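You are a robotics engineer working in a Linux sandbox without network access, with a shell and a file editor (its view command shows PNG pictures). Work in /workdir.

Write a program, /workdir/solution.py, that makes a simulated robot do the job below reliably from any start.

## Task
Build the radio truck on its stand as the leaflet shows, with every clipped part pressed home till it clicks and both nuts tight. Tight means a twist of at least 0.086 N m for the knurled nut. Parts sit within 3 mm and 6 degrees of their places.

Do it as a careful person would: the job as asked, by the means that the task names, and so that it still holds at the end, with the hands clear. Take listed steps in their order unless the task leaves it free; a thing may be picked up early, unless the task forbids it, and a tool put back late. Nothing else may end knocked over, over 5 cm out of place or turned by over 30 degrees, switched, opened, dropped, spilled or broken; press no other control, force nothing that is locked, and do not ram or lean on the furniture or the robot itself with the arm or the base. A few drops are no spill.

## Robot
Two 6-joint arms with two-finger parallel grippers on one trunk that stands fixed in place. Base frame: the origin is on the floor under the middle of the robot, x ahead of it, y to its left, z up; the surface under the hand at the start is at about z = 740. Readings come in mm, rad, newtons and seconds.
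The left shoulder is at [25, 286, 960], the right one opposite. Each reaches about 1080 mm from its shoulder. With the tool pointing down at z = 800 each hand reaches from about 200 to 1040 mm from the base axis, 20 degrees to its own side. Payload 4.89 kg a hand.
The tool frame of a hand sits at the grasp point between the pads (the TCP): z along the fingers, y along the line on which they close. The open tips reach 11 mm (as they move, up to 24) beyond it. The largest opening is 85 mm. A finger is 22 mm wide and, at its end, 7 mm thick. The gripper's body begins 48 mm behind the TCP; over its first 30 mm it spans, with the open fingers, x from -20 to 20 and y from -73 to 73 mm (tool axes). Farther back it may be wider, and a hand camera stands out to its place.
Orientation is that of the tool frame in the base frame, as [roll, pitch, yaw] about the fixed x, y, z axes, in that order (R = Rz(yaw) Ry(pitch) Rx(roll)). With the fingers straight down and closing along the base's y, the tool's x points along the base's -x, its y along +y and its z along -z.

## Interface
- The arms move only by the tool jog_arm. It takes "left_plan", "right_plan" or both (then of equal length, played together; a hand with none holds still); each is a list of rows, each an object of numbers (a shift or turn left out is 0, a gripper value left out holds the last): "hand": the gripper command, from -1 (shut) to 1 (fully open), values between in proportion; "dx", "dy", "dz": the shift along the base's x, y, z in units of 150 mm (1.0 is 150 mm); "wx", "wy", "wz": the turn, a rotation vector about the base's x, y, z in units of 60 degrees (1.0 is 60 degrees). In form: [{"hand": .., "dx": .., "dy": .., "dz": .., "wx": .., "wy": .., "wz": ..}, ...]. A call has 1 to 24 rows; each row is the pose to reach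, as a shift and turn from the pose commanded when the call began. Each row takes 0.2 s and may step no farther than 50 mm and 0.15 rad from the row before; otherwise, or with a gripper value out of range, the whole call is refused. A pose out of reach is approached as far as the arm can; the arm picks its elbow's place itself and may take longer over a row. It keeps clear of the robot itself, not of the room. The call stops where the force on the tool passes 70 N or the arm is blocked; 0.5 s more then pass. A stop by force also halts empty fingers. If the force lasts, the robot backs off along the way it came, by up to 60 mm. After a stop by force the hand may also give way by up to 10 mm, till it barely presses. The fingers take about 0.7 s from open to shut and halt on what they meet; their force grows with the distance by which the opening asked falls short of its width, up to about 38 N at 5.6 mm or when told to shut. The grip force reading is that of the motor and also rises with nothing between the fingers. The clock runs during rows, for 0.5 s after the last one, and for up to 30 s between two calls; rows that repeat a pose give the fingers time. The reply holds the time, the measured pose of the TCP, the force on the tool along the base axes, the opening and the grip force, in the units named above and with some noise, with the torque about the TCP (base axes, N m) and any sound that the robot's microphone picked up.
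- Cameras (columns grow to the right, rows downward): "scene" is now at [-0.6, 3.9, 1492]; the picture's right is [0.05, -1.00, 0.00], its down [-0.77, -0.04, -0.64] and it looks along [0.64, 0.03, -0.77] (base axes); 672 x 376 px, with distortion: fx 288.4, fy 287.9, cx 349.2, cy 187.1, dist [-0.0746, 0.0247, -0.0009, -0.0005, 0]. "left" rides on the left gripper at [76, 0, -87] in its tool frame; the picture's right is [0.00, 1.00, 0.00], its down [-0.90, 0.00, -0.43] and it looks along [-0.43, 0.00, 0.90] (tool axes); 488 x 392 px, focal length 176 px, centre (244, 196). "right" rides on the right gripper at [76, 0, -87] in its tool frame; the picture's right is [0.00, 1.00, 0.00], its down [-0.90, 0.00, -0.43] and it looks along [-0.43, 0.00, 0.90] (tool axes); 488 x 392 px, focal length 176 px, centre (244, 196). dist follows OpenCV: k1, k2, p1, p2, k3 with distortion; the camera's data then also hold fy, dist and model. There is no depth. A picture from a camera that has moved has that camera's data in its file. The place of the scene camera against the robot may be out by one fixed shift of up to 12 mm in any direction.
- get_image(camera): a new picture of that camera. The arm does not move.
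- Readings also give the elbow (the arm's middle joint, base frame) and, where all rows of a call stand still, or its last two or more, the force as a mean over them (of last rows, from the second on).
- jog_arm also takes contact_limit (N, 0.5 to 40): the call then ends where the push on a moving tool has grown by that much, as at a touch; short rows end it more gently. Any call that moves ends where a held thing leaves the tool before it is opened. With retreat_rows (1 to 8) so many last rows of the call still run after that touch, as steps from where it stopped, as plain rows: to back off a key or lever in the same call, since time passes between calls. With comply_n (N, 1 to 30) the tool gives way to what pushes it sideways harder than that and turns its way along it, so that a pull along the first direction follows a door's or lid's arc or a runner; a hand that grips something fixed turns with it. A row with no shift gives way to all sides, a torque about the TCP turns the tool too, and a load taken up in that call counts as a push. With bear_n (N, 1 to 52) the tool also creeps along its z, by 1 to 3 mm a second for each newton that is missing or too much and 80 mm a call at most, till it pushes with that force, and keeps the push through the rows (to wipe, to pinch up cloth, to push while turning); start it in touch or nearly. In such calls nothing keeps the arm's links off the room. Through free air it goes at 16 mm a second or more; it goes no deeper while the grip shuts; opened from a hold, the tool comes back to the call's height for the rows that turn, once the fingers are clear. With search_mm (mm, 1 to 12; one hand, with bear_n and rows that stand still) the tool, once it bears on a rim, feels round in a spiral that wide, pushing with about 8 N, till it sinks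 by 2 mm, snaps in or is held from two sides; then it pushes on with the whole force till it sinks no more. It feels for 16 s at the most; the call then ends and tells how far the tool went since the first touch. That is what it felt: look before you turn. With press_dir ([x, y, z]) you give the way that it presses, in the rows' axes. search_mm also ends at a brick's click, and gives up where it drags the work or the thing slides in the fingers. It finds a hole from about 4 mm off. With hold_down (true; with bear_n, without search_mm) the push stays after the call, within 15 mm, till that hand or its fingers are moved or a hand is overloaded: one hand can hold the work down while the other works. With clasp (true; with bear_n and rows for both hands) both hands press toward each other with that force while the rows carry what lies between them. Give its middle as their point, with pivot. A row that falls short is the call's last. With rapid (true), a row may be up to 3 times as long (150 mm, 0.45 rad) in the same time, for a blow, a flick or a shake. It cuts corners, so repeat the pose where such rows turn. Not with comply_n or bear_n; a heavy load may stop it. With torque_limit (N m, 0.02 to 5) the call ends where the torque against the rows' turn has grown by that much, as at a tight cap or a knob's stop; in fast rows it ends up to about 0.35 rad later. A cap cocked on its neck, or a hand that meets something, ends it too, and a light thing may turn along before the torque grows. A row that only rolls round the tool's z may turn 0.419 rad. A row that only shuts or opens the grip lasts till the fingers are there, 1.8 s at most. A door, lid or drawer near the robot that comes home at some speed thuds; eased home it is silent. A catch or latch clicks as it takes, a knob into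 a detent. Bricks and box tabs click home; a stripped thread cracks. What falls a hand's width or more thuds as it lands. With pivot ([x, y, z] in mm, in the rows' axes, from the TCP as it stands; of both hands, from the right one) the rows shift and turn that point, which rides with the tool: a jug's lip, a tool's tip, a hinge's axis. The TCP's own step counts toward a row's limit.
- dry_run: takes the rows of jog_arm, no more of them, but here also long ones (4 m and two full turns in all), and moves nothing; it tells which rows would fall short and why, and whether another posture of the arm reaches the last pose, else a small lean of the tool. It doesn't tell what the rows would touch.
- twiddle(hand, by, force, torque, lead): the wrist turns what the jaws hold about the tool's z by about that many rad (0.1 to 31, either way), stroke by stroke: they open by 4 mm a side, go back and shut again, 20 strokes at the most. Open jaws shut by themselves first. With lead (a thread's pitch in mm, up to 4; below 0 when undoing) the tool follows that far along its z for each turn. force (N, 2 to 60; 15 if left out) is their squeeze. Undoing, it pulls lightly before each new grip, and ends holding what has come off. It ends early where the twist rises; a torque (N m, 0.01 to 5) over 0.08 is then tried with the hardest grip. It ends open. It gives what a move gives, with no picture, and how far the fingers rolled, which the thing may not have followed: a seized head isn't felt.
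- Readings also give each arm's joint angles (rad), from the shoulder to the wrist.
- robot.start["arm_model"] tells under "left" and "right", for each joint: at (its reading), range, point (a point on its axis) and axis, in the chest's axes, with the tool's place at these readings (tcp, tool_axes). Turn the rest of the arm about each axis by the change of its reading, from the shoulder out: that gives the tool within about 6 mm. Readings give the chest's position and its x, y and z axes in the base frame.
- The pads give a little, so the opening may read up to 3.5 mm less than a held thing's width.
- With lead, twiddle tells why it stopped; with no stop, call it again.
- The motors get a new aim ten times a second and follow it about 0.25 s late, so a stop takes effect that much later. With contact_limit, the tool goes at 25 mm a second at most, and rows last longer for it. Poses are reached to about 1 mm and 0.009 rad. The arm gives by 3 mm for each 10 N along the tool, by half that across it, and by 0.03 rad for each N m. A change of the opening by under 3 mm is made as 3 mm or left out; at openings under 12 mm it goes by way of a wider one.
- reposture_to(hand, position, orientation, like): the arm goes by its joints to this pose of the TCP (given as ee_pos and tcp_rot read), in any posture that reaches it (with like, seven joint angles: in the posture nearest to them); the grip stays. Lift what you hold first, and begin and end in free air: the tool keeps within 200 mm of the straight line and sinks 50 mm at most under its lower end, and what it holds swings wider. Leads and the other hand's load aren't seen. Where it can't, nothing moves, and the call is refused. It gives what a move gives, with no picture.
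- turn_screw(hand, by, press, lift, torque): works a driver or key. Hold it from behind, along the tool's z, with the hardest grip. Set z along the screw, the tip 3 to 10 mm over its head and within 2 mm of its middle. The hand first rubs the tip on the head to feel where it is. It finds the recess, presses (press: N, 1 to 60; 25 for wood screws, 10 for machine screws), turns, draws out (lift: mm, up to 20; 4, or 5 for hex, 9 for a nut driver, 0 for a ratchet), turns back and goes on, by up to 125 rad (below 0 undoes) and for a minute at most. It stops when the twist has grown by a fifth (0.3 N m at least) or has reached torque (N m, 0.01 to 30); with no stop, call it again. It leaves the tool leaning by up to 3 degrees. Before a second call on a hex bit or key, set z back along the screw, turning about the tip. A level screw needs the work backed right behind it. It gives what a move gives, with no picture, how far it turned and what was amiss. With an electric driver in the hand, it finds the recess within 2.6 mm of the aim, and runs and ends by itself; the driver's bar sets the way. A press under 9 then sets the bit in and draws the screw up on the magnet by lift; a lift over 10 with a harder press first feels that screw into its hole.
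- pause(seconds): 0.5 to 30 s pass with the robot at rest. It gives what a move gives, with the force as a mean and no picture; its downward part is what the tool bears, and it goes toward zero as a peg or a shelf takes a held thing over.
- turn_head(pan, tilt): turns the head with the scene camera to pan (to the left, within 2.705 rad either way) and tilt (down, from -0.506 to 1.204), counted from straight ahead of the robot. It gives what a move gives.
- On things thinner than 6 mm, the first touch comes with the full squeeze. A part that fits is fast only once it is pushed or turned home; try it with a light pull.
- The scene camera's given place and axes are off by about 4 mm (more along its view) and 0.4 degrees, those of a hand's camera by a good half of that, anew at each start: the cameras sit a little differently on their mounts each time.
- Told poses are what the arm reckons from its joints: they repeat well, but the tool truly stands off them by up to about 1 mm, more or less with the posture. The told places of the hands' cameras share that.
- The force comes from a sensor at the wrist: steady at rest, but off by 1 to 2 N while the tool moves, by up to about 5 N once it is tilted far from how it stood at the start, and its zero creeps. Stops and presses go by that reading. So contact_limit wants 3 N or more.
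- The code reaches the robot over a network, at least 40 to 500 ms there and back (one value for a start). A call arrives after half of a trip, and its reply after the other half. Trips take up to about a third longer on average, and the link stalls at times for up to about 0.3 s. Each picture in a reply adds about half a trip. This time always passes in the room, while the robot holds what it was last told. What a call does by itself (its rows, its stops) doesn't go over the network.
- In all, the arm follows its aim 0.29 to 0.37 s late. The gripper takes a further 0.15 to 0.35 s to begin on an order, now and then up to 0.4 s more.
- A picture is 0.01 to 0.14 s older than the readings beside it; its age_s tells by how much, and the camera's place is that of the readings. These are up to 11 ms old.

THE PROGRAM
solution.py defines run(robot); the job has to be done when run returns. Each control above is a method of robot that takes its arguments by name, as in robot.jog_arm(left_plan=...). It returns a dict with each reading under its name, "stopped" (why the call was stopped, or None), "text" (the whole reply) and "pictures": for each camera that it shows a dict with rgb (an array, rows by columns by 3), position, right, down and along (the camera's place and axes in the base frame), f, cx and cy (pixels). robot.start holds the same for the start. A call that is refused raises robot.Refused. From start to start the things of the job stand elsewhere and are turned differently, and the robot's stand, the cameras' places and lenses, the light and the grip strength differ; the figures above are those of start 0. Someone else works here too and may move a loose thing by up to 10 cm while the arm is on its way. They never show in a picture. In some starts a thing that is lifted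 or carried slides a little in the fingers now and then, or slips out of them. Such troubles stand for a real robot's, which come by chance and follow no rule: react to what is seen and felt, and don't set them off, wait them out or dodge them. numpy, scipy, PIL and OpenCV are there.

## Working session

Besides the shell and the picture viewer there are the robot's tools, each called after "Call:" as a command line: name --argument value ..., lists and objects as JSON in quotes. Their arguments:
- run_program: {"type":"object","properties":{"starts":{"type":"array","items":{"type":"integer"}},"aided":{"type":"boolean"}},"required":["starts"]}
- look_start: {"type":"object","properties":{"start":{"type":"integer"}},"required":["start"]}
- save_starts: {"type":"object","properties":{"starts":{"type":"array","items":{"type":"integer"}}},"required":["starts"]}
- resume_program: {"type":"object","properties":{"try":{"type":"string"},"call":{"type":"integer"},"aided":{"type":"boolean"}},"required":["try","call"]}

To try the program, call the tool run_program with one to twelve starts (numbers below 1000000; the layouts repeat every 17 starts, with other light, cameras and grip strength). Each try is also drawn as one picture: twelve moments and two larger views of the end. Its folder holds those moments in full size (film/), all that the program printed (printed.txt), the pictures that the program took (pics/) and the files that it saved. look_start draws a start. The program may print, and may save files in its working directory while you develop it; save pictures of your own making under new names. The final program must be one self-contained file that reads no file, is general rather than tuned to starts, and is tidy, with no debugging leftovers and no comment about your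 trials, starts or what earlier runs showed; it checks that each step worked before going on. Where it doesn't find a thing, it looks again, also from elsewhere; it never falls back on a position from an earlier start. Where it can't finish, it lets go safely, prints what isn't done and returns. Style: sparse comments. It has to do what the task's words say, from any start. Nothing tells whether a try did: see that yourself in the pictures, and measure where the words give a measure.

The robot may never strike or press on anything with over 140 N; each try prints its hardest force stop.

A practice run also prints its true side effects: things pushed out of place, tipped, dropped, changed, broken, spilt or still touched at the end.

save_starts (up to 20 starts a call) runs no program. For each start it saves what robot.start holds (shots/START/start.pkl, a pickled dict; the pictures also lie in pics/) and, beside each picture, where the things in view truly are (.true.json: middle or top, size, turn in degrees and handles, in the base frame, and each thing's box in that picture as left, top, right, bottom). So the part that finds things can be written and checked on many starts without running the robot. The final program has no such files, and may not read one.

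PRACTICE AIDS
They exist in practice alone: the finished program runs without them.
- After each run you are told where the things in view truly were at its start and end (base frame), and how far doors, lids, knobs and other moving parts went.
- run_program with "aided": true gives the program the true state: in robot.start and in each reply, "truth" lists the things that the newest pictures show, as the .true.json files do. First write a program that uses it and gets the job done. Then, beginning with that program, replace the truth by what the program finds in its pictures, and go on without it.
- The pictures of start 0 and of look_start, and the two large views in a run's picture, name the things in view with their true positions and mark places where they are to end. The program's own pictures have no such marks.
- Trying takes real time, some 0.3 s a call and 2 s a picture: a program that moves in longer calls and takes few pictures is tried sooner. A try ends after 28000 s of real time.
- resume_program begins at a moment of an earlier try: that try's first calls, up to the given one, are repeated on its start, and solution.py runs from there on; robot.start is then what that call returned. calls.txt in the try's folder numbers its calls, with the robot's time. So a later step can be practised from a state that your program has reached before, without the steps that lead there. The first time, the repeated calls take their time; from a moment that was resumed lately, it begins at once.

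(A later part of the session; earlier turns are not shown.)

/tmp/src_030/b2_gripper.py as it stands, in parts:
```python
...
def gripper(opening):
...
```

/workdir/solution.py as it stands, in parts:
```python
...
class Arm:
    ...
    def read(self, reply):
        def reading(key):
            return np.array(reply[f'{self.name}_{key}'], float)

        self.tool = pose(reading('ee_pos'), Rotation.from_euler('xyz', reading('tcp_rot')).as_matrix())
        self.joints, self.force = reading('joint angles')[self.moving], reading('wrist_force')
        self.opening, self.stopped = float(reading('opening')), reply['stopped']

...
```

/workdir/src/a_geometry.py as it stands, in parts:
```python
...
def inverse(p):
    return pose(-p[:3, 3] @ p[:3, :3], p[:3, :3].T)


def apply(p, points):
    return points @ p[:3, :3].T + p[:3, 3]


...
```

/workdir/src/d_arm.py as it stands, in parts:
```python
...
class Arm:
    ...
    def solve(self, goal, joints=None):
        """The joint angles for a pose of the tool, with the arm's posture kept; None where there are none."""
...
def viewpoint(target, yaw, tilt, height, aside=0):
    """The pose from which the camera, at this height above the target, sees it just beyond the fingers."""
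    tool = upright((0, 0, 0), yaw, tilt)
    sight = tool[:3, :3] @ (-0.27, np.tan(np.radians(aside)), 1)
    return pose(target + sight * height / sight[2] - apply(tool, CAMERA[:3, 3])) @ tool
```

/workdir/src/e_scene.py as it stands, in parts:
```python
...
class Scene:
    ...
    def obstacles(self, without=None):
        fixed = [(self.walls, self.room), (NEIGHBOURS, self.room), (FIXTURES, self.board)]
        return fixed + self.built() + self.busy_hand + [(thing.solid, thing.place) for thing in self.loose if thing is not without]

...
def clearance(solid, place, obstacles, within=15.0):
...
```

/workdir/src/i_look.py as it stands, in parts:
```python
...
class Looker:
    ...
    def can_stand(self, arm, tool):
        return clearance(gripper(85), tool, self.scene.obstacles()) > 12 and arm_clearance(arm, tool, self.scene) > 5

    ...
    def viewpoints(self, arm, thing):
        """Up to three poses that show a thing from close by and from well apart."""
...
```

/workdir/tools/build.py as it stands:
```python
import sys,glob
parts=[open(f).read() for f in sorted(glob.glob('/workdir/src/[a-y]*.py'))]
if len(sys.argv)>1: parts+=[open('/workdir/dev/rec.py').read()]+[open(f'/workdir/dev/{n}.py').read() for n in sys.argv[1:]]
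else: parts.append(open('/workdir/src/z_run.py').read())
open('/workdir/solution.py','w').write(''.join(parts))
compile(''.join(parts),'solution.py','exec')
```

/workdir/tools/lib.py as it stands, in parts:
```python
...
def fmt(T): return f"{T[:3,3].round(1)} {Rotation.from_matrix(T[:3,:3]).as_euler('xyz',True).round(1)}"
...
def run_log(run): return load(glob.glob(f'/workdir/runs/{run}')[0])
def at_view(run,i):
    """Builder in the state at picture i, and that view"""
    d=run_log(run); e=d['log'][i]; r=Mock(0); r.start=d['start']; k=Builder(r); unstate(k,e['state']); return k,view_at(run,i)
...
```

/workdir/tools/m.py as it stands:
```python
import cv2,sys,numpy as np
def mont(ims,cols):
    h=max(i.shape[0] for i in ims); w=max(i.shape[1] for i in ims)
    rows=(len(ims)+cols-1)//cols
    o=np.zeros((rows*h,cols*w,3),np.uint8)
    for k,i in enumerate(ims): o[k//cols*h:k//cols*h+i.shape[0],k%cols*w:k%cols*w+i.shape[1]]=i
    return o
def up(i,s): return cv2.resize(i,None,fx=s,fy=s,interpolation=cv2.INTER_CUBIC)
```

```bash
cd /workdir; cat src/j_build.py dev/rec.py dev/full.py; cat tools/lib.py; cat /tmp/plan.py /tmp/svy.py
```

```text
# ---------------------------------------------------------------- handling

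SLIDES = [np.array([x, 0, z, 0, pitch, 0]) for x in (0, -4, 4) for z in (0, -4, 4, 8) for pitch in (0, -0.2, 0.2)]


class HeldFast(Trouble):
    """The given part does not come off the truck."""


def sag(thing):
    """How far a part can slide down and still hang in the fingers, beyond what the usual margins allow for."""
    return 100 * (thing.kind == 'aerial')


def under_fingers(tool, opening):
    """What the fingertips have met, as an obstacle."""
    tip = finger_tip(opening)
    return Solid([box(11, sided((opening / 2, opening / 2 + 7), side), (tip, tip + 3), ANY) for side in BOTH]), tool


class Handler(Looker):
    def pick(self, thing, plan):
        scene, arm, grasp = self.scene, plan.arm, plan.grasp
        tool = plan.start @ grasp.tool
        self.travel(arm, tool @ shift(z=-40), plan.opening)
        view = arm.look()
        fit = refine(thing.solid, thing.place, [view], (1.5, 1.5, 0.4, 0.005, 0.005, 0.02), (4, 3, 2, 2, 1.5), scene.round_about(thing))
        note('hover', view.index, difference(fit.place, thing.place) * [1, 1, 1, 57, 57, 57], f's{fit.support:.2f} l{fit.length:.0f}', np.round(agreement(thing.solid, fit.place, [view]), 2))
        thing.examined = False
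        if fit.length > 12 and (fit.support < 0.35 - 0.05 * thing.misses or distance(fit.place, thing.place) > 3):
            thing.misses += 1
            raise Trouble(f'the {thing.kind} has been moved')
        tool = pose(fit.place[:3, 3] - thing.place[:3, 3]) @ tool
        arm.settle(tool @ shift(z=-36))
        unloaded = arm.force[2]
        if arm.move(tool, rest=1, contact_limit=6) and distance(arm.tool, tool) > 3:
            thing.bumps.append(under_fingers(arm.tool, plan.opening))
            arm.move(arm.aim @ shift(z=-30))
            raise Trouble(f'the fingers met something on the way to the {thing.kind}')
        short = apply(inverse(arm.tool), tool[:3, 3]) * (1, 0, 1)
        arm.grip(0)
        note('gripped', arm.opening, grasp.width, short, arm.force)
        if not -min(4.5, 0.3 * grasp.width) < arm.opening - grasp.width < 2.5:
            thing.bumps.append(under_fingers(arm.tool @ shift(z=-2), plan.opening))
            self.release(arm, plan.opening)
            raise Trouble(f'the fingers did not close on the {thing.kind}')
        if scene.on_truck(thing) and (arm.move(shift(z=6) @ tool, rest=3, contact_limit=7) or arm.force[2] < unloaded - 3):
            note('fast', unloaded, arm.force)
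            arm.move(tool, contact_limit=7)
            self.release(arm, plan.opening)
            raise HeldFast(thing)
        arm.load, thing.bumps = Load(thing, pose(short) @ inverse(grasp.tool), grasp.width), []
        scene.loose.remove(thing)
        arm.rise(25 + sag(thing))

    def release(self, arm, opening=None):
        load, arm.load = arm.load, None
        arm.grip(opening or loosened(load.width))
        arm.rise(45)

    def carry(self, arm, goal):
        """Brings the held part to a pose, high enough that it clears everything even if it slides down."""
        tool, height = goal @ inverse(arm.load.held), sag(arm.load.thing)
        self.travel(arm, shift(z=height) @ tool)
        if height and arm.move(tool, rest=2, contact_limit=4):
            raise Trouble('the load has met something')

    def sight_load(self, arm, view):
        """Finds where the held part now sits between the pads; it slides downward more readily than aside."""
        thing, held, _ = arm.load

        def merit(fit):
            moved = difference(fit.place, view.tool @ held)
            return fit.support + 0.3 * np.subtract(*agreement(thing.solid, fit.place, [view])) - 0.015 * np.linalg.norm(moved * (3, 3, 1, 20, 20, 20))

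        fits = [refine(thing.solid, view.tool @ nudged(held, slide), [view], (1.5, 0.3, 1.5, 0.02, 0.04, 0.02), (4, 3, 2, 2, 1.5), frame=view.tool[:3, :3])
                for slide in SLIDES]
        best = max(fits, key=lambda fit: merit(fit) + (0.05 + 4 / fit.length) * (fit is fits[0]))
        note('held', view.index, thing.kind, difference(inverse(view.tool) @ best.place, held) * [1, 1, 1, 57, 57, 57], f's{best.support:.2f} l{best.length:.0f}', np.round(agreement(thing.solid, best.place, [view]), 2), 'first' if best is fits[0] else 'SLID', f'{max(map(merit, fits)) - merit(fits[0]):.2f}')
        arm.load = arm.load._replace(held=inverse(view.tool) @ best.place)

    def put_down(self, arm, end):
        thing = arm.load.thing
        self.carry(arm, shift(z=25) @ end)
        self.sight_load(arm, arm.look())
        goal = end @ inverse(arm.load.held)
        arm.settle(shift(z=20) @ goal)
        arm.move(shift(z=-0.5) @ goal, contact_limit=4)
        note('put', fmt(inverse(self.scene.room) @ end), difference(arm.tool, goal)[:3], arm.force)
        self.release(arm)
        thing.place = end
        self.scene.loose.append(thing)

    def let_down(self, arm, thing):
        """Lowers a part that hangs from the fingers in an unknown way till it touches open ground."""
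        scene = self.scene
        arm.move(at_height(arm.aim, scene.table + 250))
        for ends in free_spots(scene, thing, KINDS[thing.kind].ups[0]):
            tool = pose(apply(ends[0], thing.solid.middle) + 25 * EZ, swing(arm.aim[:3, 2], -EZ) @ arm.aim[:3, :3])
            if self.can_stand(arm, tool):
                self.go(arm, at_height(tool, scene.table + 250))
                arm.move(tool, contact_limit=3)
                return self.release(arm, loosened(arm.opening, 25))

    def lay_open(self, thing):
        """Lays a thing in the open and more nearly upright; if it is hemmed in, one of its neighbours instead."""
        scene = self.scene
        spaces = {other: gap(thing.solid, thing.place, other.solid, other.place, 70) for other in scene.loose if other is not thing and other.kind != 'aerial'}
        for one in [thing] + sorted((other for other in spaces if spaces[other] < 70), key=spaces.get):
            if not self.examine(one):
                return self.survey()
            if plan := plan_put_down(self.arms, scene, one):
                note('-- lay open', one.kind, plan.arm.name, fmt(plan.grasp.tool), plan.grasp.width, round(plan.cost, 1))
                self.pick(one, plan)
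                return self.put_down(plan.arm, plan.end)
            one.bumps = []
        thing.examined = False
        raise Trouble(f'there is no room to take the {thing.kind}')

    def free_hands(self):
        """Lifts the hands clear and lays down what they hold."""
        scene = self.scene
        scene.busy_hand = []
        for arm in sorted(self.arms, key=lambda arm: bool(arm.load or arm.lost)):
            if arm.aim[2, 3] < scene.table + 150:
                arm.rise(35)
            if arm.load and (end := resting_place(arm, scene)) is not None:
                self.put_down(arm, end)
            if thing := arm.lost or (arm.load and arm.load.thing):
                scene.fallen.add(thing.kind)
                scene.stale = True
                arm.grip(0)
                if arm.opening > 1.5:
                    self.let_down(arm, thing)
                arm.lost = arm.load = None


# ---------------------------------------------------------------- building

THREAD = 4.4
TIGHT = 0.125


class Builder(Handler):
    def sight_truck(self, view, screens=()):
        scene = self.scene
        fit = refine(scene.assembly(), scene.truck, [view], (2, 2, 0.3, 0.001, 0.001, 0.02), (5, 3, 2, 2, 1.5), screens)
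        note('truck', difference(fit.place, scene.truck) * [1, 1, 1, 57, 57, 57], f's{fit.support:.2f} l{fit.length:.0f}')
        if fit.support < 0.25:
            scene.stale = True
            raise Trouble('the truck is not where it was')
        if fit.support > 0.35:
            scene.truck = fit.place

    def push(self, arm, forces):
        """Presses ever harder till a clip snaps; tells whether one did."""
        for force in forces:
            if 'snap' not in self.sounds:
                arm.bear(force)
                note('  borne', force, fmt(inverse(self.scene.truck) @ arm.tool), arm.force)
        arm.bear(2)
        return 'snap' in self.sounds

    def insert(self, arm, step, end):
        """Lowers the held part into its seat; tells whether it went in."""
        goal = self.scene.truck @ end @ inverse(arm.load.held)
        arm.settle(shift(z=step.entry + 2) @ goal)
        arm.move(shift(z=-4) @ goal, contact_limit=4)
        note('touch', difference(arm.tool, goal)[:3], arm.force)
        arm.bear(6)
        note('  borne', difference(arm.tool, goal)[:3], arm.force)
        if arm.tool[2, 3] - goal[2, 3] > step.catch:
            arm.bear(8, search_mm=3)
            note('SEARCHED', difference(arm.tool, goal)[:3], arm.force)
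        entered = arm.tool[2, 3] - goal[2, 3] <= step.catch
        return self.push(arm, range(11, step.force + 1, 3) if entered else ()) or entered

    def press_home(self, thing):
        """Presses a fitted part from above with the shut fingertips; tells whether it snapped in."""
        scene = self.scene
        place = scene.truck @ thing.place
        summit = apply(place, EZ * (200 - thing.solid.cast(200 * EZ, -EZ[None])[0][0]))
        stances = [(arm, upright(summit + (finger_tip(0) + 2) * EZ, yaw)) for arm in self.arms for yaw in range(0, 360, 30)]
        costs = [stance_cost(arm, tool, 0, 0, scene, scene.obstacles(), EZ) + distance(arm.aim, tool) / 100 for arm, tool in stances]
        if thing.kind == 'aerial' or not np.isfinite(min(costs)):
            return False
        arm, tool = stances[np.argmin(costs)]
        self.travel(arm, shift(z=35) @ tool, 0)
        arm.settle(shift(z=10) @ tool)
        arm.move(shift(z=-8) @ tool, contact_limit=4)
        note('fingertips', difference(arm.tool, tool)[:3] + (0, 0, 2), arm.force)
        snapped = self.push(arm, range(12, 41, 4))
        arm.rise(40)
        return snapped

    def tighten(self, nut):
        """Runs a nut down its stud till the twist rises, and tries it once more; tells whether it is tight."""
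        scene = self.scene
        centre = apply(scene.truck, nut.place[:3, 3])
        arm = min(self.arms, key=lambda arm: np.linalg.norm(arm.aim[:3, 3] - centre))
        others = [(solid, place) for solid, place in scene.obstacles() if np.linalg.norm(place[:3, 3] - centre) > 1]
        height = next(z for z in np.arange(-1, 4, 0.5) if z == 3.5 or all(
            clearance(gripper(spread), upright(centre + (z + finger_tip(spread)) * EZ, yaw), others) > 0.7 for yaw in range(0, 180, 15) for spread in (16, 24)))
        tools = [upright(centre + (height + finger_tip(15.6)) * EZ, yaw) for yaw in range(0, 360, 30)]
        tool = min(tools, key=lambda tool: np.inf if (joints := arm.solve(tool)) is None else abs(joints[5]))
        self.travel(arm, shift(z=35) @ tool, loosened(15.6, 9))
        for _ in range(5):
            tool = pose(tool[:3, 3], arm.tool[:3, :3])
            arm.aim = arm.tool
            arm.move(tool, rest=1, contact_limit=5)
            reply = arm.ask('twiddle', hand=arm.name, by=31, force=15, torque=TIGHT, lead=0.05)
            note('twiddled', height, reply['fingers rolled'], fmt(inverse(scene.truck) @ arm.tool), arm.opening, arm.force)
            if tight := 'torque' in (arm.stopped or '') and abs(reply['fingers rolled']) < 0.5:
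                break
        arm.aim = arm.tool
        arm.rise(40)
        return tight

    def hold_down(self, arm):
        """The other hand bears on the body, opposite the aerial's socket, so that it cannot rock and lever off its stoppers."""
        scene, helper = self.scene, self.other(arm)
        point = apply(scene.truck, np.array([-55, -28, DECK + 6]))
        scene.busy_hand = [(gripper(13), arm.aim), (arm.load.thing.solid, arm.aim @ arm.load.held)]
        lean = pose(point) @ turn(scene.truck[:3, 1], -20 * np.sign(scene.truck[:3, 0] @ (arm.tool[:3, 3] - point)))
        tools = [lean @ upright(finger_tip(0) * EZ, yaw) for yaw in range(0, 360, 30)]
        tool = min(tools, key=lambda tool: stance_cost(helper, tool, 0, 0, scene, scene.obstacles(), EZ))
        self.go(helper, shift(z=15) @ tool, 0, 1)
        scene.busy_hand = []
        helper.move(shift(z=-12) @ tool, contact_limit=3)
        helper.bear(7, hold_down=True)
        note('holding', fmt(inverse(scene.truck) @ helper.tool), helper.force)

    def mount(self, step, thing, plan):
        """Takes a part, sets it into its seat and lets it go."""
        scene, arm = self.scene, plan.arm
        seat = inverse(scene.truck) @ plan.end
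        end = shift(z=THREAD * (step.kind == 'nut')) @ seat
        note('-- mount', step.kind, arm.name, fmt(plan.grasp.tool), plan.grasp.width, round(plan.cost, 1))
        self.pick(thing, plan)
        self.carry(arm, scene.truck @ shift(z=step.entry + 10) @ end)
        if step.kind == 'aerial':
            self.hold_down(arm)
        self.sounds.discard('snap')
        for _ in range(3):
            view = arm.look()
            self.sight_load(arm, view)
            self.sight_truck(view, [(thing.solid, view.tool @ arm.load.held)])
            if self.insert(arm, step, end):
                break
            arm.move(scene.truck @ shift(z=step.entry + 10) @ end @ inverse(arm.load.held), rest=2)
        else:
            raise Trouble(f'the {step.kind} does not go into its seat')
        self.release(arm)
        thing.place = seat
        scene.fitted[step] = thing
        if step.kind == 'aerial':
            self.other(arm).rise(40)

    def is_seated(self, thing):
        """Whether a fitted part is seen in its place: from where the hand is, or else from all round."""
        scene = self.scene
        place = scene.truck @ thing.place
        screens = [(solid, other) for solid, other in scene.built() if not np.allclose(other, place)]
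        for again in (False, True):
            views = self.close_views(Thing(thing.kind, place)) if again else [min(self.arms, key=lambda arm: distance(arm.aim, place)).look()]
            fit = refine(thing.solid, place, views, (3, 3, 3 if again else 1, 0.05, 0.05, 0.05), screens=screens)
            error = difference(fit.place, place)
            note('seated', thing.kind, views[0].index, error * [1, 1, 1, 57, 57, 57], f's{fit.support:.2f} l{fit.length:.0f}', self.sounds)
            if fit.length > 15 and fit.support > 0.45 - 0.1 * again and np.linalg.norm(error[:3]) < 2.8 and np.linalg.norm(error[3:]) < 0.09:
                return True
        return False

    def secure(self, step, trust_touch):
        """Presses or screws a seated part home; tells whether it is as it should be."""
        thing = self.scene.fitted[step]
        if step.force:
            return 'snap' in self.sounds or self.press_home(thing)
        return (step.kind != 'nut' or self.tighten(thing)) and (trust_touch or self.is_seated(thing))

    def take_off(self, step):
        """Lays a part that did not go home down again. One that looks the same upside down is tried the other way up."""
        scene = self.scene
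        thing = scene.fitted.pop(step)
        note('!! TAKE OFF', thing.kind)
        thing.place = scene.truck @ thing.place
        if thing.kind in ('bumper', 'lamp bar'):
            thing.place, thing.turns = thing.place @ turn(EX, 180), thing.turns[thing.turns[:, 2, 2] > 0]
        scene.loose.append(thing)
        scene.fallen.add(thing.kind)
        self.lay_open(thing)

    def bring(self, step):
        """Mounts a step's part, or does the next thing that makes this possible."""
        scene = self.scene
        if scene.stale:
            self.survey()
        if cluttering := in_the_way(step, scene):
            return self.lay_open(cluttering[0])
        thing = self.locate(step.kind)
        if plan := plan_move(self.arms, scene, thing, seatings(step, scene), True):
            return self.mount(step, thing, plan)
        self.lay_open(thing)

    def mend(self):
        """After a clip has popped: parts that have left their places are fitted anew, and the stoppers pressed again."""
        scene = self.scene
        for step, thing in list(scene.fitted.items()):
            if step.force and step.seat[2, 3] > DECK - 5:
                if not self.is_seated(thing):
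                    del scene.fitted[step]
                    scene.fallen.add(step.kind)
                    scene.stale = True
                elif step.kind == 'stopper':
                    self.sounds.discard('snap')
                    self.press_home(thing)

    def fit(self, step):
        scene, troubled, removals = self.scene, False, 0
        for _ in range(24):
            try:
                if troubled:
                    self.free_hands()
                troubled = False
                if step not in scene.fitted:
                    self.bring(step)
                elif self.secure(step, removals > 1):
                    return
                else:
                    removals += 1
                    self.take_off(step)
            except HeldFast as fast:
                thing = fast.args[0]
                if thing.kind == step.kind and distance(thing.place, scene.truck @ step.seat) < 5:
                    scene.loose.remove(thing)
                    scene.fitted[step] = Thing(step.kind, step.seat)
                    self.sounds.add('snap')
            except Trouble as trouble:
                note('!! TROUBLE', trouble)
                troubled = True
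        scene.fitted.pop(step, None)
        raise Stuck(f'the {step.kind} could not be fitted')

    def build(self):
        if self.scene is None:
            self.scene = Scene(self.find_truck())
            self.survey()
        for _ in range(len(STEPS) + 6):
            if step := next((step for step in STEPS if step not in self.scene.fitted), None):
                checkpoint(self, STEPS.index(step))
                self.fit(step)
                if 'pop' in self.sounds:
                    self.sounds.discard('pop')
                    self.mend()
        for arm in self.arms:
            self.park(arm)

import warnings; warnings.simplefilter('ignore', UserWarning)
import pickle, time, traceback, os, json, copy
np.set_printoptions(precision=1, suppress=True, linewidth=170)
LOG = []
NOTES = open('notes.txt', 'w')
def fmt(T): return f"{T[:3,3].round(1)} {Rotation.from_matrix(T[:3,:3]).as_euler('xyz',True).round(1)}"
def note(*a): print(f'[{COUNT[0]}]', *[' '.join(str(x).split()).replace('[ ', '[') for x in a], file=NOTES, flush=True)
COUNT = [0]
class Proxy:
    def __init__(self, robot): self.r = robot; self.start = robot.start; self.Refused = robot.Refused
    def __getattr__(self, name):
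        f = getattr(self.r, name)
        def call(**kw):
            reply = f(**kw); COUNT[0] += 1; self.last = reply
            extra = {k: v for k, v in kw.items() if not k.endswith('_plan') and k not in ('camera', 'press_dir', 'hand')}
            lines = [l for l in reply['text'].split('\n') if l and not l.startswith(('left', 'right', 'time', 'chest', 'head', 'stopped', 'truth', 'hardest press', 'stops so far'))]
            if name == 'get_image': lines = [l for l in lines if 'heard' in l]
            why = (reply['stopped'] or '').replace('the force on the tool changed by as much as was asked','').split('; the comm')[0][:200]
            if why.startswith('stopped in row') and why.endswith('hand): '): why = ''
            if why or lines: note('   >', name, extra, why, '|', ' '.join(lines)[:300])
            return reply
        return call
_plain_look = Arm.look
def _look(self):
    view = _plain_look(self); reply = self.robot.last
    view.index = len(LOG)
    pic = dict(reply['pictures'][self.name]); pic['rgb'] = cv2.imencode('.png', np.asarray(pic['rgb']))[1]
    LOG.append(dict(hand=self.name, pic=pic, tool=self.tool, opening=self.opening, truth=reply.get('truth'), joints=self.joints, call=COUNT[0], state=state(K[0]) if K[0].scene else None))
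    return view
Arm.look = _look
K = [None]
def _t(t): return (t.kind, t.place.copy(), t.examined, t.turns)
def _u(t): x = Thing(t[0], t[1]); x.examined = t[2]; x.turns = t[3] if len(t) > 3 else x.turns; return x
def state(k):
    sc = k.scene
    return dict(call=COUNT[0], truck=sc.truck, room=sc.room, board=sc.board, fallen=set(sc.fallen), table=sc.table, walls=sc.walls.pieces, loose=[_t(t) for t in sc.loose], fitted=[_t(t) for t in sc.fitted.values()], steps=[STEPS.index(s) for s in sc.fitted], mistaken=[_t(t) for t in sc.mistaken],
                arms=[{f: copy.copy(getattr(a, f)) for f in ('mount', 'aim', 'tool', 'joints', 'opening')} for a in k.arms], loads=[a.load and (_t(a.load.thing), a.load.held, a.load.width) for a in k.arms])
def unstate(k, st):
    sc = k.scene = Scene(st['truck']); sc.room, sc.table, sc.walls = st['room'], st['table'], Solid(st['walls'], 40)
    sc.board, sc.fallen = st.get('board', st['room']), st.get('fallen', set())
    sc.loose, sc.fitted, sc.mistaken = ([_u(t) for t in st[key]] for key in ('loose', 'fitted', 'mistaken'))
    sc.fitted = dict(zip([STEPS[i] for i in st.get('steps', range(19))], sc.fitted)); k.surveys = 1
    for a, f, l in zip(k.arms, st['arms'], st['loads']): a.__dict__.update(f); a.load = l and Load(_u(l[0]), l[1], l[2])
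def dump(k):
    pickle.dump(dict(log=LOG, mount={a.name: a.mount for a in k.arms}, start={key: v for key, v in k.arms[0].robot.start.items() if key != 'pictures'}), open('log.pkl', 'wb'))
def checkpoint(k, name):
    st = dict(state(k), start={key: v for key, v in k.arms[0].robot.start.items() if key != 'pictures'})
    pickle.dump(st, open(f'cp_{name}.pkl', 'wb')); note('======== checkpoint', name, STEPS[name].kind if name in range(len(STEPS)) else '', f'cpu {time.process_time():.0f}')
def restore(robot, path):
    st = pickle.load(open(path, 'rb')); COUNT[0] = st['call']
    robot.start = st['start']; k = K[0] = Builder(robot); unstate(k, st)
    return k
def run(robot):
    robot = Proxy(robot); k = K[0] = Builder(robot)
    try: k.build()
    except Exception: note('!! END', traceback.format_exc()[-700:]); print('stopped at', k.scene and len(k.scene.fitted))
    finally: dump(k)
import sys,pickle,glob,time,os; sys.path.insert(0,'/workdir/tools')
from m import *
for f in sorted(glob.glob('/workdir/src/[a-y]*.py')): exec(compile(open(f).read(),f,'exec'))
def note(*a): pass
np.set_printoptions(precision=2,suppress=True,linewidth=170)
def P6(p,yaw=0,pitch=0,roll=0): return pose(p,Rotation.from_euler('xyz',[roll,pitch,yaw],True).as_matrix())
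def fmt(T): return f"{T[:3,3].round(1)} {Rotation.from_matrix(T[:3,:3]).as_euler('xyz',True).round(1)}"
def bright(im): return np.clip(255*(im/255*240/max(30,np.percentile(im,99)))**.7,0,255).astype(np.uint8)
def show(S,T,v,size=None,px=300,centre=None,dots=True,extra=()):
    size=size or S.radius*2.4; c=apply(T,S.middle if centre is None else np.array(centre,float)); o=v.camera[:3,3]; d=c-o; r=np.linalg.norm(d); d/=r
    ex=unit(np.cross(d,EZ)); ey=np.cross(d,ex)
    uu,vv=np.meshgrid(np.arange(px),np.arange(px))
    m=v.project(c+(ex*(uu[...,None]-px/2)+ey*(vv[...,None]-px/2))*size/px).astype(np.float32)
    im=bright(cv2.remap(v.rgb[...,::-1],m,None,cv2.INTER_CUBIC))
    for (s,t),col in zip(([(S,T)] if dots else [])+list(extra),[(255,255,0)]+[(255,0,255)]*30):
        P=apply(t,s.outline(apply(inverse(t),o),.2)[0])-o
        q=np.c_[P@ex,P@ey]/(P@d)[:,None]*r*px/size+px/2
        for a in q[(abs(q)<5000).all(1)]: cv2.circle(im,(int(a[0]*16),int(a[1]*16)),16,col,-1,cv2.LINE_AA,4)
    return im
def overlay(v,items,sc=2):
    im=up(bright(v.rgb[...,::-1]),sc)
    for s,t in items:
        P=apply(t,s.outline(apply(inverse(t),v.camera[:3,3]),.2)[0]); P=P[apply(inverse(v.camera),P)[:,2]>20]; q=(v.project(P)+.5)*sc-.5
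        for a in q[(abs(q)<5000).all(1)]: cv2.circle(im,(int(a[0]*16),int(a[1]*16)),10,(255,255,0),-1,cv2.LINE_AA,4)
    return im
def tool_of(s,h): return pose(s[h+'_ee_pos'],Rotation.from_euler('xyz',s[h+'_tcp_rot']).as_matrix())
def save(name,ims,cols): cv2.imwrite(f'/workdir/v/{name}.png',mont(ims,cols))
def load(path):
    d=pickle.load(open(path if path.endswith('.pkl') else path+'/log.pkl','rb')); return d
def views_of(d,idx,mounts):
    out=[]
    for i in idx:
        e=d['log'][i]; v=View(e['pic'],mounts[e['hand']],e['tool'],e['opening']); v.index=i; out.append(v)
    return out
def ortho(views,T,xr,yr,z,sc=6,grid=10):
    X,Y=np.meshgrid(np.arange(xr[0],xr[1],1/sc),np.arange(yr[1],yr[0],-1/sc)); P=apply(T,np.stack([X,Y,np.full_like(X,z)],-1))
    tot=0;w=1e-6
    for v in views:
        q=v.project(P).astype(np.float32); im=cv2.remap(v.rgb[...,::-1].astype(np.float32),q,None,cv2.INTER_CUBIC); f=cv2.remap(v.free,q,None,cv2.INTER_NEAREST)[...,None]*(100/np.linalg.norm(P-v.camera[:3,3],axis=-1,keepdims=True))**3
        tot=tot+np.log(im.clip(0)+10)*f; w=w+f
    im=tot/w; im=im-cv2.GaussianBlur(im,(0,0),15*sc).mean(2,keepdims=True); im=np.clip(140+170*im,0,255).astype(np.uint8)
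    for x in range(-(-xr[0]//grid)*grid,xr[1],grid):
        cv2.putText(im,str(x),(int((x-xr[0])*sc)-8,10),0,.35,(0,0,255),1)
        for y in range(-(-yr[0]//grid)*grid,yr[1],grid): cv2.circle(im,(int((x-xr[0])*sc),int((yr[1]-y)*sc)),1,(0,0,255),-1)
    for y in range(-(-yr[0]//grid)*grid,yr[1],grid): cv2.putText(im,str(y),(0,int((yr[1]-y)*sc)+3),0,.35,(0,0,255),1)
    return im
exec(open('/workdir/dev/rec.py').read().replace("NOTES = open('notes.txt', 'w')","").split("class Proxy")[0].replace("def note","def _note"))
exec('def _t'+open('/workdir/dev/rec.py').read().split('def _t')[1])
from mock import Mock
@functools.cache
def run_log(run): return load(glob.glob(f'/workdir/runs/{run}')[0])
def at_view(run,i):
    """Builder in the state at picture i, and that view"""
    d=run_log(run); e=d['log'][i]; r=Mock(0); r.start=d['start']; k=Builder(r); unstate(k,e['state']); return k,view_at(run,i)
def view_at(run,i):
    d=run_log(run); e=d['log'][i]; pic=dict(e['pic']); pic['rgb']=cv2.imdecode(pic['rgb'],1)
    v=View(pic,d['mount'][e['hand']].copy(),e['tool'],e['opening']); v.index=i; v.hand=e['hand']; v.truth=e['truth']; return v
exec(open('/tmp/id.py').read().split("if __name__")[0])
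from mock import Mock
res=pickle.load(open('/tmp/id.pkl','rb'))
def world(n):
    d,st,sc=setup(n); r=Mock(0); r.start=st['start']; k=Builder(r); k.scene=sc
    find_leaflet(sc,views_of(d,load(rundir(n)+'/cp_stock.pkl')['survey'],d['mount']))
    for t in sc.loose:
        for x in res:
            if x['n']==n and x['kind']==t.kind and np.linalg.norm(Thing(t.kind,x['fits'][0][0]).middle-t.middle)<20 and x['fits'][0][2]>.45: t.place=x['fits'][0][0]
    if n==7:
        t=[t for t in sc.loose if t.kind=='stopper']; g=[x['fits'][0][0] for x in res if x['n']==7 and x['kind']=='stopper' and x['fits'][0][2]>.53]
        for a,b in zip(t,g): a.place=b
    return k
def tl(T): return round(angle(T[:3,2],-EZ))
def job(n):
    k=world(n); sc=k.scene; out=[f'{n}:']
    def put(t,why):
        t0=time.time(); p=plan_put_down(k.arms,sc,t); dt=time.time()-t0
        if p is None: out.append(f'!!NO-PUT {t.kind}({dt:.0f}s)'); return False
        out.append(f"{why}-{t.kind}[{angle(t.place[:3,2],EZ):.0f}>{angle(p.end[:3,2],EZ):.0f} c{p.cost:.0f}"+(f" {dt:.0f}s]" if dt>8 else "]"))
        t.place=p.end.copy(); t.place[2,3]-=apply(t.place,t.solid.corners)[:,2].min()-sc.floor(t.middle); return True
    for step in STEPS:
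        for t in in_the_way(step,sc): put(t,'clr')
        for i in range(5):
            t=max((t for t in sc.loose if t.kind==step.kind),key=lambda t:t.place[2,2]); t0=time.time()
            p=plan_move(k.arms,sc,t,seatings(step,sc),True); dt=time.time()-t0
            if dt>8: out.append(f'({step.kind} {dt:.0f}s)')
            if p or not put(t,'trn'): break
        if not p: out.append(f'!!FAIL {step.kind}')
        elif p.cost>7.5: out.append(f'{step.kind}:c{p.cost:.0f},t{tl(p.start@p.grasp.tool)}/{tl(p.end@p.grasp.tool)}')
        sc.loose.remove(t); sc.fitted.append(Thing(step.kind,step.seat))
    return ' '.join(out)
if __name__=='__main__':
    import multiprocessing as mp
    with mp.Pool(2) as p:
        for s in p.imap(job,[int(a) for a in sys.argv[1:]] or range(17)): print(s,flush=True)
exec(open('/workdir/tools/lib.py').read())
import re
FIX={('030_start107','right'):[0.1,2,8.2,.0035,0,0],('030_start110','left'):[.7,-.4,6.3,.005,.0035,.002]}
def surveys(run):
    for m in re.finditer(r'SURVEY (\d+) (\d+)',open(f'runs/{run}/notes.txt').read()):
        a,b=int(m[1]),int(m[2]); k,_=at_view(run,b); vs=[view_at(run,i) for i in range(a,b+1)]
        for v in vs:
            if (run,v.hand) in FIX: v.mount[:]=FIX[run,v.hand]
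        yield k,vs
if __name__=='__main__':
  for run in ['030_start%d'%n for n in (102,103,104,106,107,108,109,110,111,112)]:
    for k,vs in itertools.islice(surveys(run),5 if run[-3:]=='109' else 1):
        sc=k.scene; t=time.time()
        f=refine(FIXTURES,sc.room,vs,(1,1,.3,.001,.001,.01),(4,3,2,2,1.5),sc.built()[:1]); dt=time.time()-t
        standing=Thing('aerial',f.place@AERIAL_HOLDER)
        s=refine(standing.solid, standing.place, nearest_views(vs, standing.middle, 5), (2, 2, 1, 0.02, 0.02, 0.01), (3, 2, 1.5))
        print(run,vs[0].index,fmt(sc.room),'->',fmt(f.place),round(f.support,2),f'{dt:.0f}s aerial {s.support:.2f}',flush=True)
    run_log.cache_clear()
```

```bash
cd /workdir; python tools/build.py full && python -m pyflakes solution.py 2>&1 | head -20; python -c "import pylint" 2>&1; cat tools/mock.py; cat tools/n.sh; cat /tmp/id.py | head -40; ls runs | tail -20; du -sh runs; df -h /workdir | tail -1
```

```text
python3.13: No module named pyflakes
Traceback (most recent call last):
  File "<string>", line 1, in <module>
    import pylint
ModuleNotFoundError: No module named 'pylint'
import pickle,numpy as np
from scipy.spatial.transform import Rotation as R_
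class Mock:
    class Refused(Exception): pass
    def __init__(s,k):
        s.start=pickle.load(open(f'/workdir/shots/{k}/start.pkl','rb')); s.r=dict(s.start); s.calls=0; s.rows=0
    def jog_arm(s,**kw):
        s.calls+=1
        for h in ('left','right'):
            if h+'_plan' in kw:
                rows=kw[h+'_plan']; assert 1<=len(rows)<=24; s.rows+=len(rows); pp=np.zeros(3); pw=R_.identity()
                for r in rows:
                    p=np.array([r['dx'],r['dy'],r['dz']])*150; w=R_.from_rotvec(np.array([r['wx'],r['wy'],r['wz']])*np.pi/3)
                    assert np.linalg.norm(p-pp)<=50 and (w*pw.inv()).magnitude()<=.15; pp,pw=p,w
                s.r[h+'_ee_pos']=np.array(s.r[h+'_ee_pos'])+p; s.r[h+'_tcp_rot']=(w*R_.from_euler('xyz',s.r[h+'_tcp_rot'])).as_euler('xyz')
                if 'hand' in r: s.r[h+'_opening']=42.65*(r['hand']+1)
        return s.r
    def get_image(s,camera): return s.start
#!/bin/bash
# compact notes: n.sh RUN [from-checkpoint [to]]
f=$(ls -d /workdir/runs/$1*)/notes.txt
awk -v a="${2:--1}" -v b="${3:-99}" 'BEGIN{c=-1} /======== checkpoint/{c=$4} c>=a&&c<=b' $f | grep -v "  borne" | cut -c1-${W:-200}
exec(open('/workdir/tools/lib.py').read())
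NAMES={'geared axle':'geared axle','plain axle':'plain axle','battery pack':'battery','battery strap':'strap','truck body':'body','truck motor':'motor','axle keeper':'keeper','steering servo':'servo','receiver':'receiver','knurled nut':'nut','bumper':'bumper','post stopper':'stopper','spoiler':'spoiler','lamp bar':'lamp bar','aerial tube':'aerial'}
def rundir(n): return glob.glob(f'/workdir/runs/02[56]_start{n}')[0]
def setup(n):
    r=rundir(n); d=load(r); st=load(r+'/cp_close.pkl')
    sc=Scene(st['truck']); sc.room,sc.table=st['room'],st['table']; sc.loose=[Thing(*t) for t in load('/tmp/sv.pkl')[n][5]]
    return d,st,sc
def truths(d,idx):
    out=[]
    for i in idx:
        for t in d['log'][i]['truth'] or []:
            if t['name'] in NAMES and not any(o['name']==t['name'] and o['centre']==t['centre'] for o in out): out.append(t)
    return out
def job(n):
    d,st,sc=setup(n); out=[]
    for kind,place,idx,extra in st['close']:
        if not idx or (sys.argv[1:] and kind not in sys.argv[1:]): continue
        vs=views_of(d,idx,d['mount'])
        t=next((t for t in sc.loose if t.kind==kind and np.linalg.norm(t.middle-Thing(kind,place).middle)<25),None)
        extra=t is None
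        t=t or Thing(kind,place)
        t0=time.time(); b,fs=identify(t,sc,vs); fits=[(f.place,f.match,f.support,f.length,f.merit) for f in [b]+sorted(fs,key=lambda f:-f.support-f.merit)]
        tr=[x for x in truths(d,range(len(d['log']))) if NAMES[x['name']]==kind]
        mid=apply(fits[0][0],t.solid.middle)
        tr=min(tr,key=lambda x:np.linalg.norm(mid-x['centre'])) if tr else None
        out.append(dict(n=n,kind=kind,guess=place,idx=idx,extra=extra,fits=fits,truth=tr,time=time.time()-t0))
    return out
if __name__=='__main__':
    import multiprocessing as mp
    with mp.Pool(2) as p: res=sum(p.map(job,range(17),1),[])
    if sys.argv[1:]: res+=[r for r in load('/tmp/id.pkl') if r['kind'] not in sys.argv[1:]]
    pickle.dump(res,open('/tmp/id.pkl','wb'))
026_start13
026_start14
026_start15
026_start16
026_start8
027_start0
027_start3
028_start0
028_start3
029_start5
030_start102
030_start103
030_start104
030_start106
030_start107
030_start108
030_start109
030_start110
030_start111
030_start112
4.4G	runs
/dev/vda        252G  6.0G   76G   8% /
```

```bash
cd /workdir; cat > tools/lint.py <<'E'
import ast,sys,builtins,symtable,re,collections
src=open(sys.argv[1] if sys.argv[1:] else '/workdir/solution.py').read()
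top=symtable.symtable(src,'s','exec'); defined={s.get_name() for s in top.get_symbols() if s.is_assigned() or s.is_imported() or s.is_namespace()}
def walk(t,path):
    for s in t.get_symbols():
        n=s.get_name()
        if s.is_global() and s.is_referenced() and n not in defined and not hasattr(builtins,n): print('undefined',n,path)
        if t.get_type()=='function' and s.is_local() and not s.is_referenced() and not n.startswith(('_','.')) and not any(n in c.get_frees() for c in allkids(t) if c.get_type()=='function'): print('unused local',n,path)
    for c in t.get_children(): walk(c,path+'.'+c.get_name())
def allkids(t):
    for c in t.get_children(): yield c; yield from allkids(c)
walk(top,'')
tree=ast.parse(src); words=collections.Counter(re.findall(r'\w+',src))
for n in ast.walk(tree):
    if isinstance(n,(ast.FunctionDef,ast.ClassDef)) and words[n.name]<2: print('unused def',n.name)
for n in defined:
    if words[n]<2: print('unused global',n)
attrs=collections.Counter(n.attr for n in ast.walk(tree) if isinstance(n,ast.Attribute) and isinstance(n.value,ast.Name) and n.value.id in('self','scene','arm','thing','step','plan','view'))
known={n.attr for n in ast.walk(tree) if isinstance(n,ast.Attribute) and isinstance(n.ctx,ast.Store)}|{n.name for n in ast.walk(tree) if isinstance(n,ast.FunctionDef)}
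print('attrs never set:',[a for a in attrs if a not in known]); print('longest line',max(map(len,src.split('\n'))),'lines',src.count('\n'))
E
python tools/lint.py
```

```text
unused local at .rod
unused local a .rod
unused local z .slab
unused local heights .Solid.depth
unused local scale .Solid.cast
unused local arm .brackets
unused local end .chassis_pieces
unused local out .body_pieces.pane
unused local joints .gripper.link
unused local side .gripper.link
unused local ring .gripper.link
unused local foot .easel
unused local solid .refine
unused local screens .refine
unused local grip .Arm.follow
unused local without .Scene.obstacles
undefined solid .top
undefined place .top
unused local views .find_leaflet
unused local near .find_leaflet
unused local place .look_alikes
unused local size .look_alikes
unused local arm .best_end
unused local thing .best_end
unused local scene .best_end
unused local obstacles .best_end
unused local up .free_spots
unused local room_at .free_spots
unused local yaw .Looker.round_truck
unused local tilt .Looker.round_truck
unused local height .Looker.round_truck
unused local y .Looker.over_bench
unused local x .Looker.over_bench
unused local dx .Looker.over_bench
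unused local dy .Looker.over_bench
unused local yaw .Looker.over_bench
unused local rough .Looker.calibrate
unused local mount .Looker.calibrate
unused local tip .under_fingers
unused local self .Handler.release
unused local self .Handler.sight_load
unused local summit .Builder.press_home
unused local lean .Builder.hold_down
unused local a .state
unused def restore
unused def run
unused def __getattr__
unused global json
unused global restore
unused global os
unused global run
attrs never set: ['seat', 'arm', 'grasp', 'catch', 'end', 'cost', 'tolist', 'entry']
longest line 308 lines 2023
```

```bash
cd /workdir; W=220 tools/n.sh 030_start110 | head -30; cat > /tmp/vp.py <<'E'
exec(open('/workdir/tools/lib.py').read())
d=run_log('030_start110'); n=len(d['log'])
k,v=at_view('030_start110',n-1); sc=k.scene
print([(t.kind,apply(inverse(sc.room),t.middle).round()) for t in sc.loose if 'axle' in t.kind])
t=[t for t in sc.loose if t.kind=='geared axle'][0]
print(fmt(inverse(sc.room)@t.place), t.middle)
for arm in k.arms:
    t0=time.time(); print(arm.name,[fmt(x) for x in k.viewpoints(arm,t)],time.time()-t0)
arm=k.arms[0]
for tilt in (22,10,0,-10):
  for aside in (0,-15,15,-30,30,-45,45):
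    for more in (0,45):
        s=''
        for yaw in range(-180,180,15):
            tool=viewpoint(t.middle,yaw,tilt,135+.6*t.solid.radius+more,aside)
            s+='#' if k.can_stand(arm,tool) else 'h' if clearance(gripper(85),tool,sc.obstacles())<=12 else 'a' if arm.solve(tool) is not None else 'r'
        print(f'{tilt:3d} {aside:3d} {more:2d}',s)
E
OMP_NUM_THREADS=1 python /tmp/vp.py
```

```text
[19] calibrated right [633.1 -10.2 780.9] [-0. -0. -90.] 0.67 [-2.1 -1.1 -1.7 -0.3 0.1 0.1]
[50] calibrated left [633.6 -10.8 783.7] [0. -0. -90.3] 0.41 [1. 3.9 2.5 0.6 0.1 0.4]
[68] leaflet [27.5 195.6 -0.4] [-0. -0. -0.2] 0.7734161278948167
[68] SURVEY 2 31 [('aerial', [255, 17, 37]), ('body', [397, 153, 3]), ('geared axle', [-562, -100, -11]), ('plain axle', [-311, 92, 3]), ('spoiler', [316, -156, -14]), ('battery', [-170, -46, -16]), ('keeper', [-182, -14
[68] ======== checkpoint 0 motor cpu 37
[74] examine motor [32, 33, 34] [-413.4 125.7 -14.6] [-0. -0. 167.7] s0.45 m0.64 moved 2.5
[136] SURVEY 35 64 [('aerial', [255, 17, 37]), ('body', [396, 153, 4]), ('geared axle', [-561, -101, -11]), ('plain axle', [-311, 92, 3]), ('spoiler', [313, -157, -12]), ('battery', [-170, -46, -16]), ('keeper', [-183, -
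[143] examine motor [65, 66, 67] [220.9 212.7 -26.7] [42. -0. 64.2] s0.33 m0.22 moved 9.4
[205] SURVEY 68 97 [('aerial', [255, 17, 37]), ('body', [397, 152, 3]), ('geared axle', [-561, -101, -9]), ('plain axle', [-311, 92, 2]), ('spoiler', [313, -157, -12]), ('battery', [-169, -47, -18]), ('keeper', [-183, -1
[211] examine motor [98, 99, 100] [-414.5 125.8 -14.9] [-0. 0. 166.6] s0.51 m0.65 moved 2.1
[211] -- mount motor left [5. 0. 17.4] [180. 0. 180.] 42 6.0
[213] hover 101 [0.5 1.5 0. 0. -0. 0.3] s0.58 l94 [0.7 0. ]
[216] gripped 41.6 42 [0.6 -0. -0.5] [0.7 0.1 0.6]
[220] held 102 motor [0.2 -0.1 -0.5 0.2 0.2 -0.2] s0.50 l99 [0.7 0.9] first 0.00
[220] truck [-0.5 -1.9 0.3 0. -0. -0.2] s0.45 l480
[222] > jog_arm {'contact_limit': 4}  | heard: snap
[222] touch [-0.4 -0.3 0.9] [0.4 0.3 0.7]
[223] borne [-0.4 -0.3 0.9] [-0.6 0.6 5.1]
[227] seated 103 [-0.4 -0.6 0.2 -0. -1.6 -0.5] s0.48 l93 ['snap']
[227] ======== checkpoint 1 geared axle cpu 83
[233] examine strap [104, 105, 106] [-114.5 85. -27.1] [0. 0. 76.5] s0.64 m0.67 moved 1.9
[233] -- lay open strap left [0. 0. 29.] [180. 0. 180.] 7 1.3
[235] hover 107 [1.8 -0.3 0. 0. 0. 0.1] s0.74 l116 [0.8 0. ]
[238] gripped 8.0 7 [-0.5 0. -0.4] [0.9 0.1 0.6]
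[241] held 108 strap [-0.2 0. -0.2 0. 0.1 0.3] s0.73 l76 [0.8 0. ] first 0.00
[243] put [-24. -210. -40.8] [-0. 0. 30.] [-0.2 0.6 0.4] [0.6 0.2 0.3]
[251] examine geared axle [109, 110, 111] [-560.4 -102.7 -10.7] [-0. -0. -159.7] s0.36 m0.65 moved 2.4
[283] off aim [0. -0.1 -2. -0.4 -0.2 0.1] [0.2 0.1 -0.3]
[313] SURVEY 112 141 [('aerial', [258, 16, 37]), ('body', [396, 152, 4]), ('geared axle', [-311, 93, 4]), ('plain axle', [-562, -102, -9]), ('spoiler', [315, -155, -13]), ('battery', [-170, -46, -16]), ('keeper', [-182, 
[319] examine geared axle [142, 143, 144] [-310.9 93.6 3.2] [4.1 -0. 1.1] s0.37 m0.41 moved 0.9
[('plain axle', array([-562., -102.,   -9.]))]Traceback (most recent call last):
  File "/tmp/vp.py", line 5, in <module>
    t=[t for t in sc.loose if t.kind=='geared axle'][0]
      ~~~~~~~~~~~~~~~~~~~~~~~~~~~~~~~~~~~~~~~~~~~~~~^^^
IndexError: list index out of range
```

```bash
cd /workdir; W=220 tools/n.sh 030_start110 | sed -n 31,60p | grep -v SURVEY; sed -i "s/^k,v=at_view('030_start110',n-1); sc=k.scene/k,v=at_view('030_start110',111); sc=k.scene/" /tmp/vp.py; OMP_NUM_THREADS=1 python /tmp/vp.py
```

```text
[381] !! TROUBLE the geared axle lies where it cannot be seen well
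[381] !! TROUBLE the geared axle lies where it cannot be seen well
[381] !! TROUBLE the geared axle lies where it cannot be seen well
[381] !! TROUBLE the geared axle lies where it cannot be seen well
[381] !! TROUBLE the geared axle lies where it cannot be seen well
[381] !! TROUBLE the geared axle lies where it cannot be seen well
[381] !! TROUBLE the geared axle lies where it cannot be seen well
[381] !! TROUBLE the geared axle lies where it cannot be seen well
[381] !! TROUBLE the geared axle lies where it cannot be seen well
[381] !! TROUBLE the geared axle lies where it cannot be seen well
[381] !! TROUBLE the geared axle lies where it cannot be seen well
[381] !! TROUBLE the geared axle lies where it cannot be seen well
[381] !! TROUBLE the geared axle lies where it cannot be seen well
[381] !! END Traceback (most recent call last): File "solution.py", line 1819, in run try: k.build() ~~~~~~~^^ File "solution.py", line 1763, in build self.fit(STEPS[len(self.scene.fitted)]) ~~~~~~~~^^^^^^^^^^^^^^^^^^^^^
[('geared axle', array([-561., -101.,   -9.])), ('plain axle', array([-311.,   92.,    2.]))]
[-561.3 -100.9   -9.3] [  -2.2    0.  -159.2] [536.  551.  774.4]
left ['[647.3 489.5 898.9] [-180.   22. -105.]', '[601.6 442.1 898.9] [-180.   22. -135.]', '[538.4 423.8 898.9] [-180.   22. -165.]'] 0.40226149559020996
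right ['[557.4 384.5 943.9] [ 180.   22. -150.]', '[471.3 396.1 943.9] [180.  22. 180.]'] 1.0664219856262207
 22   0  0 hhhhhhhhhhhhhhhaaaaaaahh
 22   0 45 hhhhhhhhhhhhhha#####aaah
 22 -15  0 arhhhhhhhhhhhhhhha###aaa
 22 -15 45 arhhhhhhhhhhhhhh#######a
 22  15  0 hhhhhhhhhhhaaaa##aaahhhh
 22  15 45 hhhhhhhhhhhaa######aahhh
 22 -30  0 arahhhhhhhhhhhhhha######
 22 -30 45 #rahhhhhhhhhhhhhh#######
 22  30  0 hhhhhhhhhaaa######aahhhh
 22  30 45 hhhhhhhhhh#########ahhhh
 22 -45  0 rraahhhhhhhhhhhhhh######
 22 -45 45 r##ahhhhhhhhhhhhh#######
 22  45  0 hhhhhhhhh#########ahhhhh
 22  45 45 hhhhhhhhh##########ahhhh
 10   0  0 hhhhhhhhhhhhhhhhhhhhhhhh
 10   0 45 hhhhhhhhhhhhhhhhaaaaahhh
 10 -15  0 aarhhhhhhhhhhhhhhhhhaaaa
 10 -15 45 aarhhhhhhhhhhhhhhhaaaaaa
 10  15  0 hhhhhhhhhhaaaaaaahhhhhhh
 10  15 45 hhhhhhhhhhaaaaaaaaahhhhh
 10 -30  0 araahhhhhhhhhhhhhhhaaaaa
 10 -30 45 #raahhhhhhhhhhhhhhaa####
 10  30  0 hhhhhhhhhaaaaaaaaahhhhhh
 10  30 45 hhhhhhhhhaa#####aaahhhhh
 10 -45  0 #r#aahhhhhhhhhhhhhh#####
 10 -45 45 r##aahhhhhhhhhhhhh######
 10  45  0 hhhhhhhha#######aahhhhhh
 10  45 45 hhhhhhhh#########aahhhhh
  0   0  0 hhhhhhhhhhhhhhhhhhhhhhhh
  0   0 45 hhhhhhhhhhhhhhhhhhhhhhhh
  0 -15  0 aarahhhhhhhhhhhhhhhhhhhh
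  0 -15 45 aarahhhhhhhhhhhhhhhhhaaa
  0  15  0 hhhhhhhhhaaaahhhhhhhhhhh
  0  15 45 hhhhhhhhhaaaaaaahhhhhhhh
  0 -30  0 araaahhhhhhhhhhhhhhhaaaa
  0 -30 45 #raaahhhhhhhhhhhhhhhaaaa
  0  30  0 hhhhhhhhaaaaaaaaahhhhhhh
  0  30 45 hhhhhhhhaaa#aaaaahhhhhhh
  0 -45  0 #r##aahhhhhhhhhhhhhha###
  0 -45 45 r###aahhhhhhhhhhhhh#####
  0  45  0 hhhhhhha######aaahhhhhhh
  0  45 45 hhhhhhh#########aahhhhhh
-10   0  0 hhhhhhhhhhhhhhhhhhhhhhhh
-10   0 45 hhhhhhhhhhhhhhhhhhhhhhhh
-10 -15  0 aaraaahhhhhhhhhhhhhhhhhh
-10 -15 45 aaraaahhhhhhhhhhhhhhhhha
-10  15  0 hhhhhhhaaaaaahhhhhhhhhhh
-10  15 45 hhhhhhhaaaaaaahhhhhhhhhh
-10 -30  0 ar##aahhhhhhhhhhhhhhhaaa
-10 -30 45 #r##aahhhhhhhhhhhhhhhaaa
-10  30  0 hhhhhhha##aaaaaahhhhhhhh
-10  30 45 hhhhhhh#####aaaahhhhhhhh
-10 -45  0 #r###ahhhhhhhhhhhhhhaa##
-10 -45 45 r####ahhhhhhhhhhhhhh####
-10  45  0 hhhhhh########aaahhhhhhh
-10  45 45 hhhhhhh########aahhhhhhh
```

```bash
cd /workdir; grep SURVEY runs/030_start110/notes.txt | tail -1; python - <<'E'
exec(open('/workdir/tools/lib.py').read())
d=run_log('030_start110'); n=len(d['log']); print(n)
import re
E
```

```text
[381] SURVEY 145 174 [('aerial', [258, 16, 37]), ('body', [397, 153, 3]), ('geared axle', [-641, 260, 19]), ('plain axle', [-312, 93, 3]), ('spoiler', [315, -156, -10]), ('battery', [-169, -47, -16]), ('keeper', [-183, -143, -22]), ('keeper', [-321, 199, -29]), ('bumper', [168, 97, -18]), ('bumper', [25, -76, -18]), ('servo', [-78, -146, -28]), ('receiver', [-294, -175, -32]), ('strap', [-29, -212, -34]), ('lamp bar', [384, -11, -20]), ('nut', [124, -172, -32]), ('nut', [-17, 96, -20]), ('stopper', [201, 50, -19]), ('stopper', [-149, 162, -20])]
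175
```

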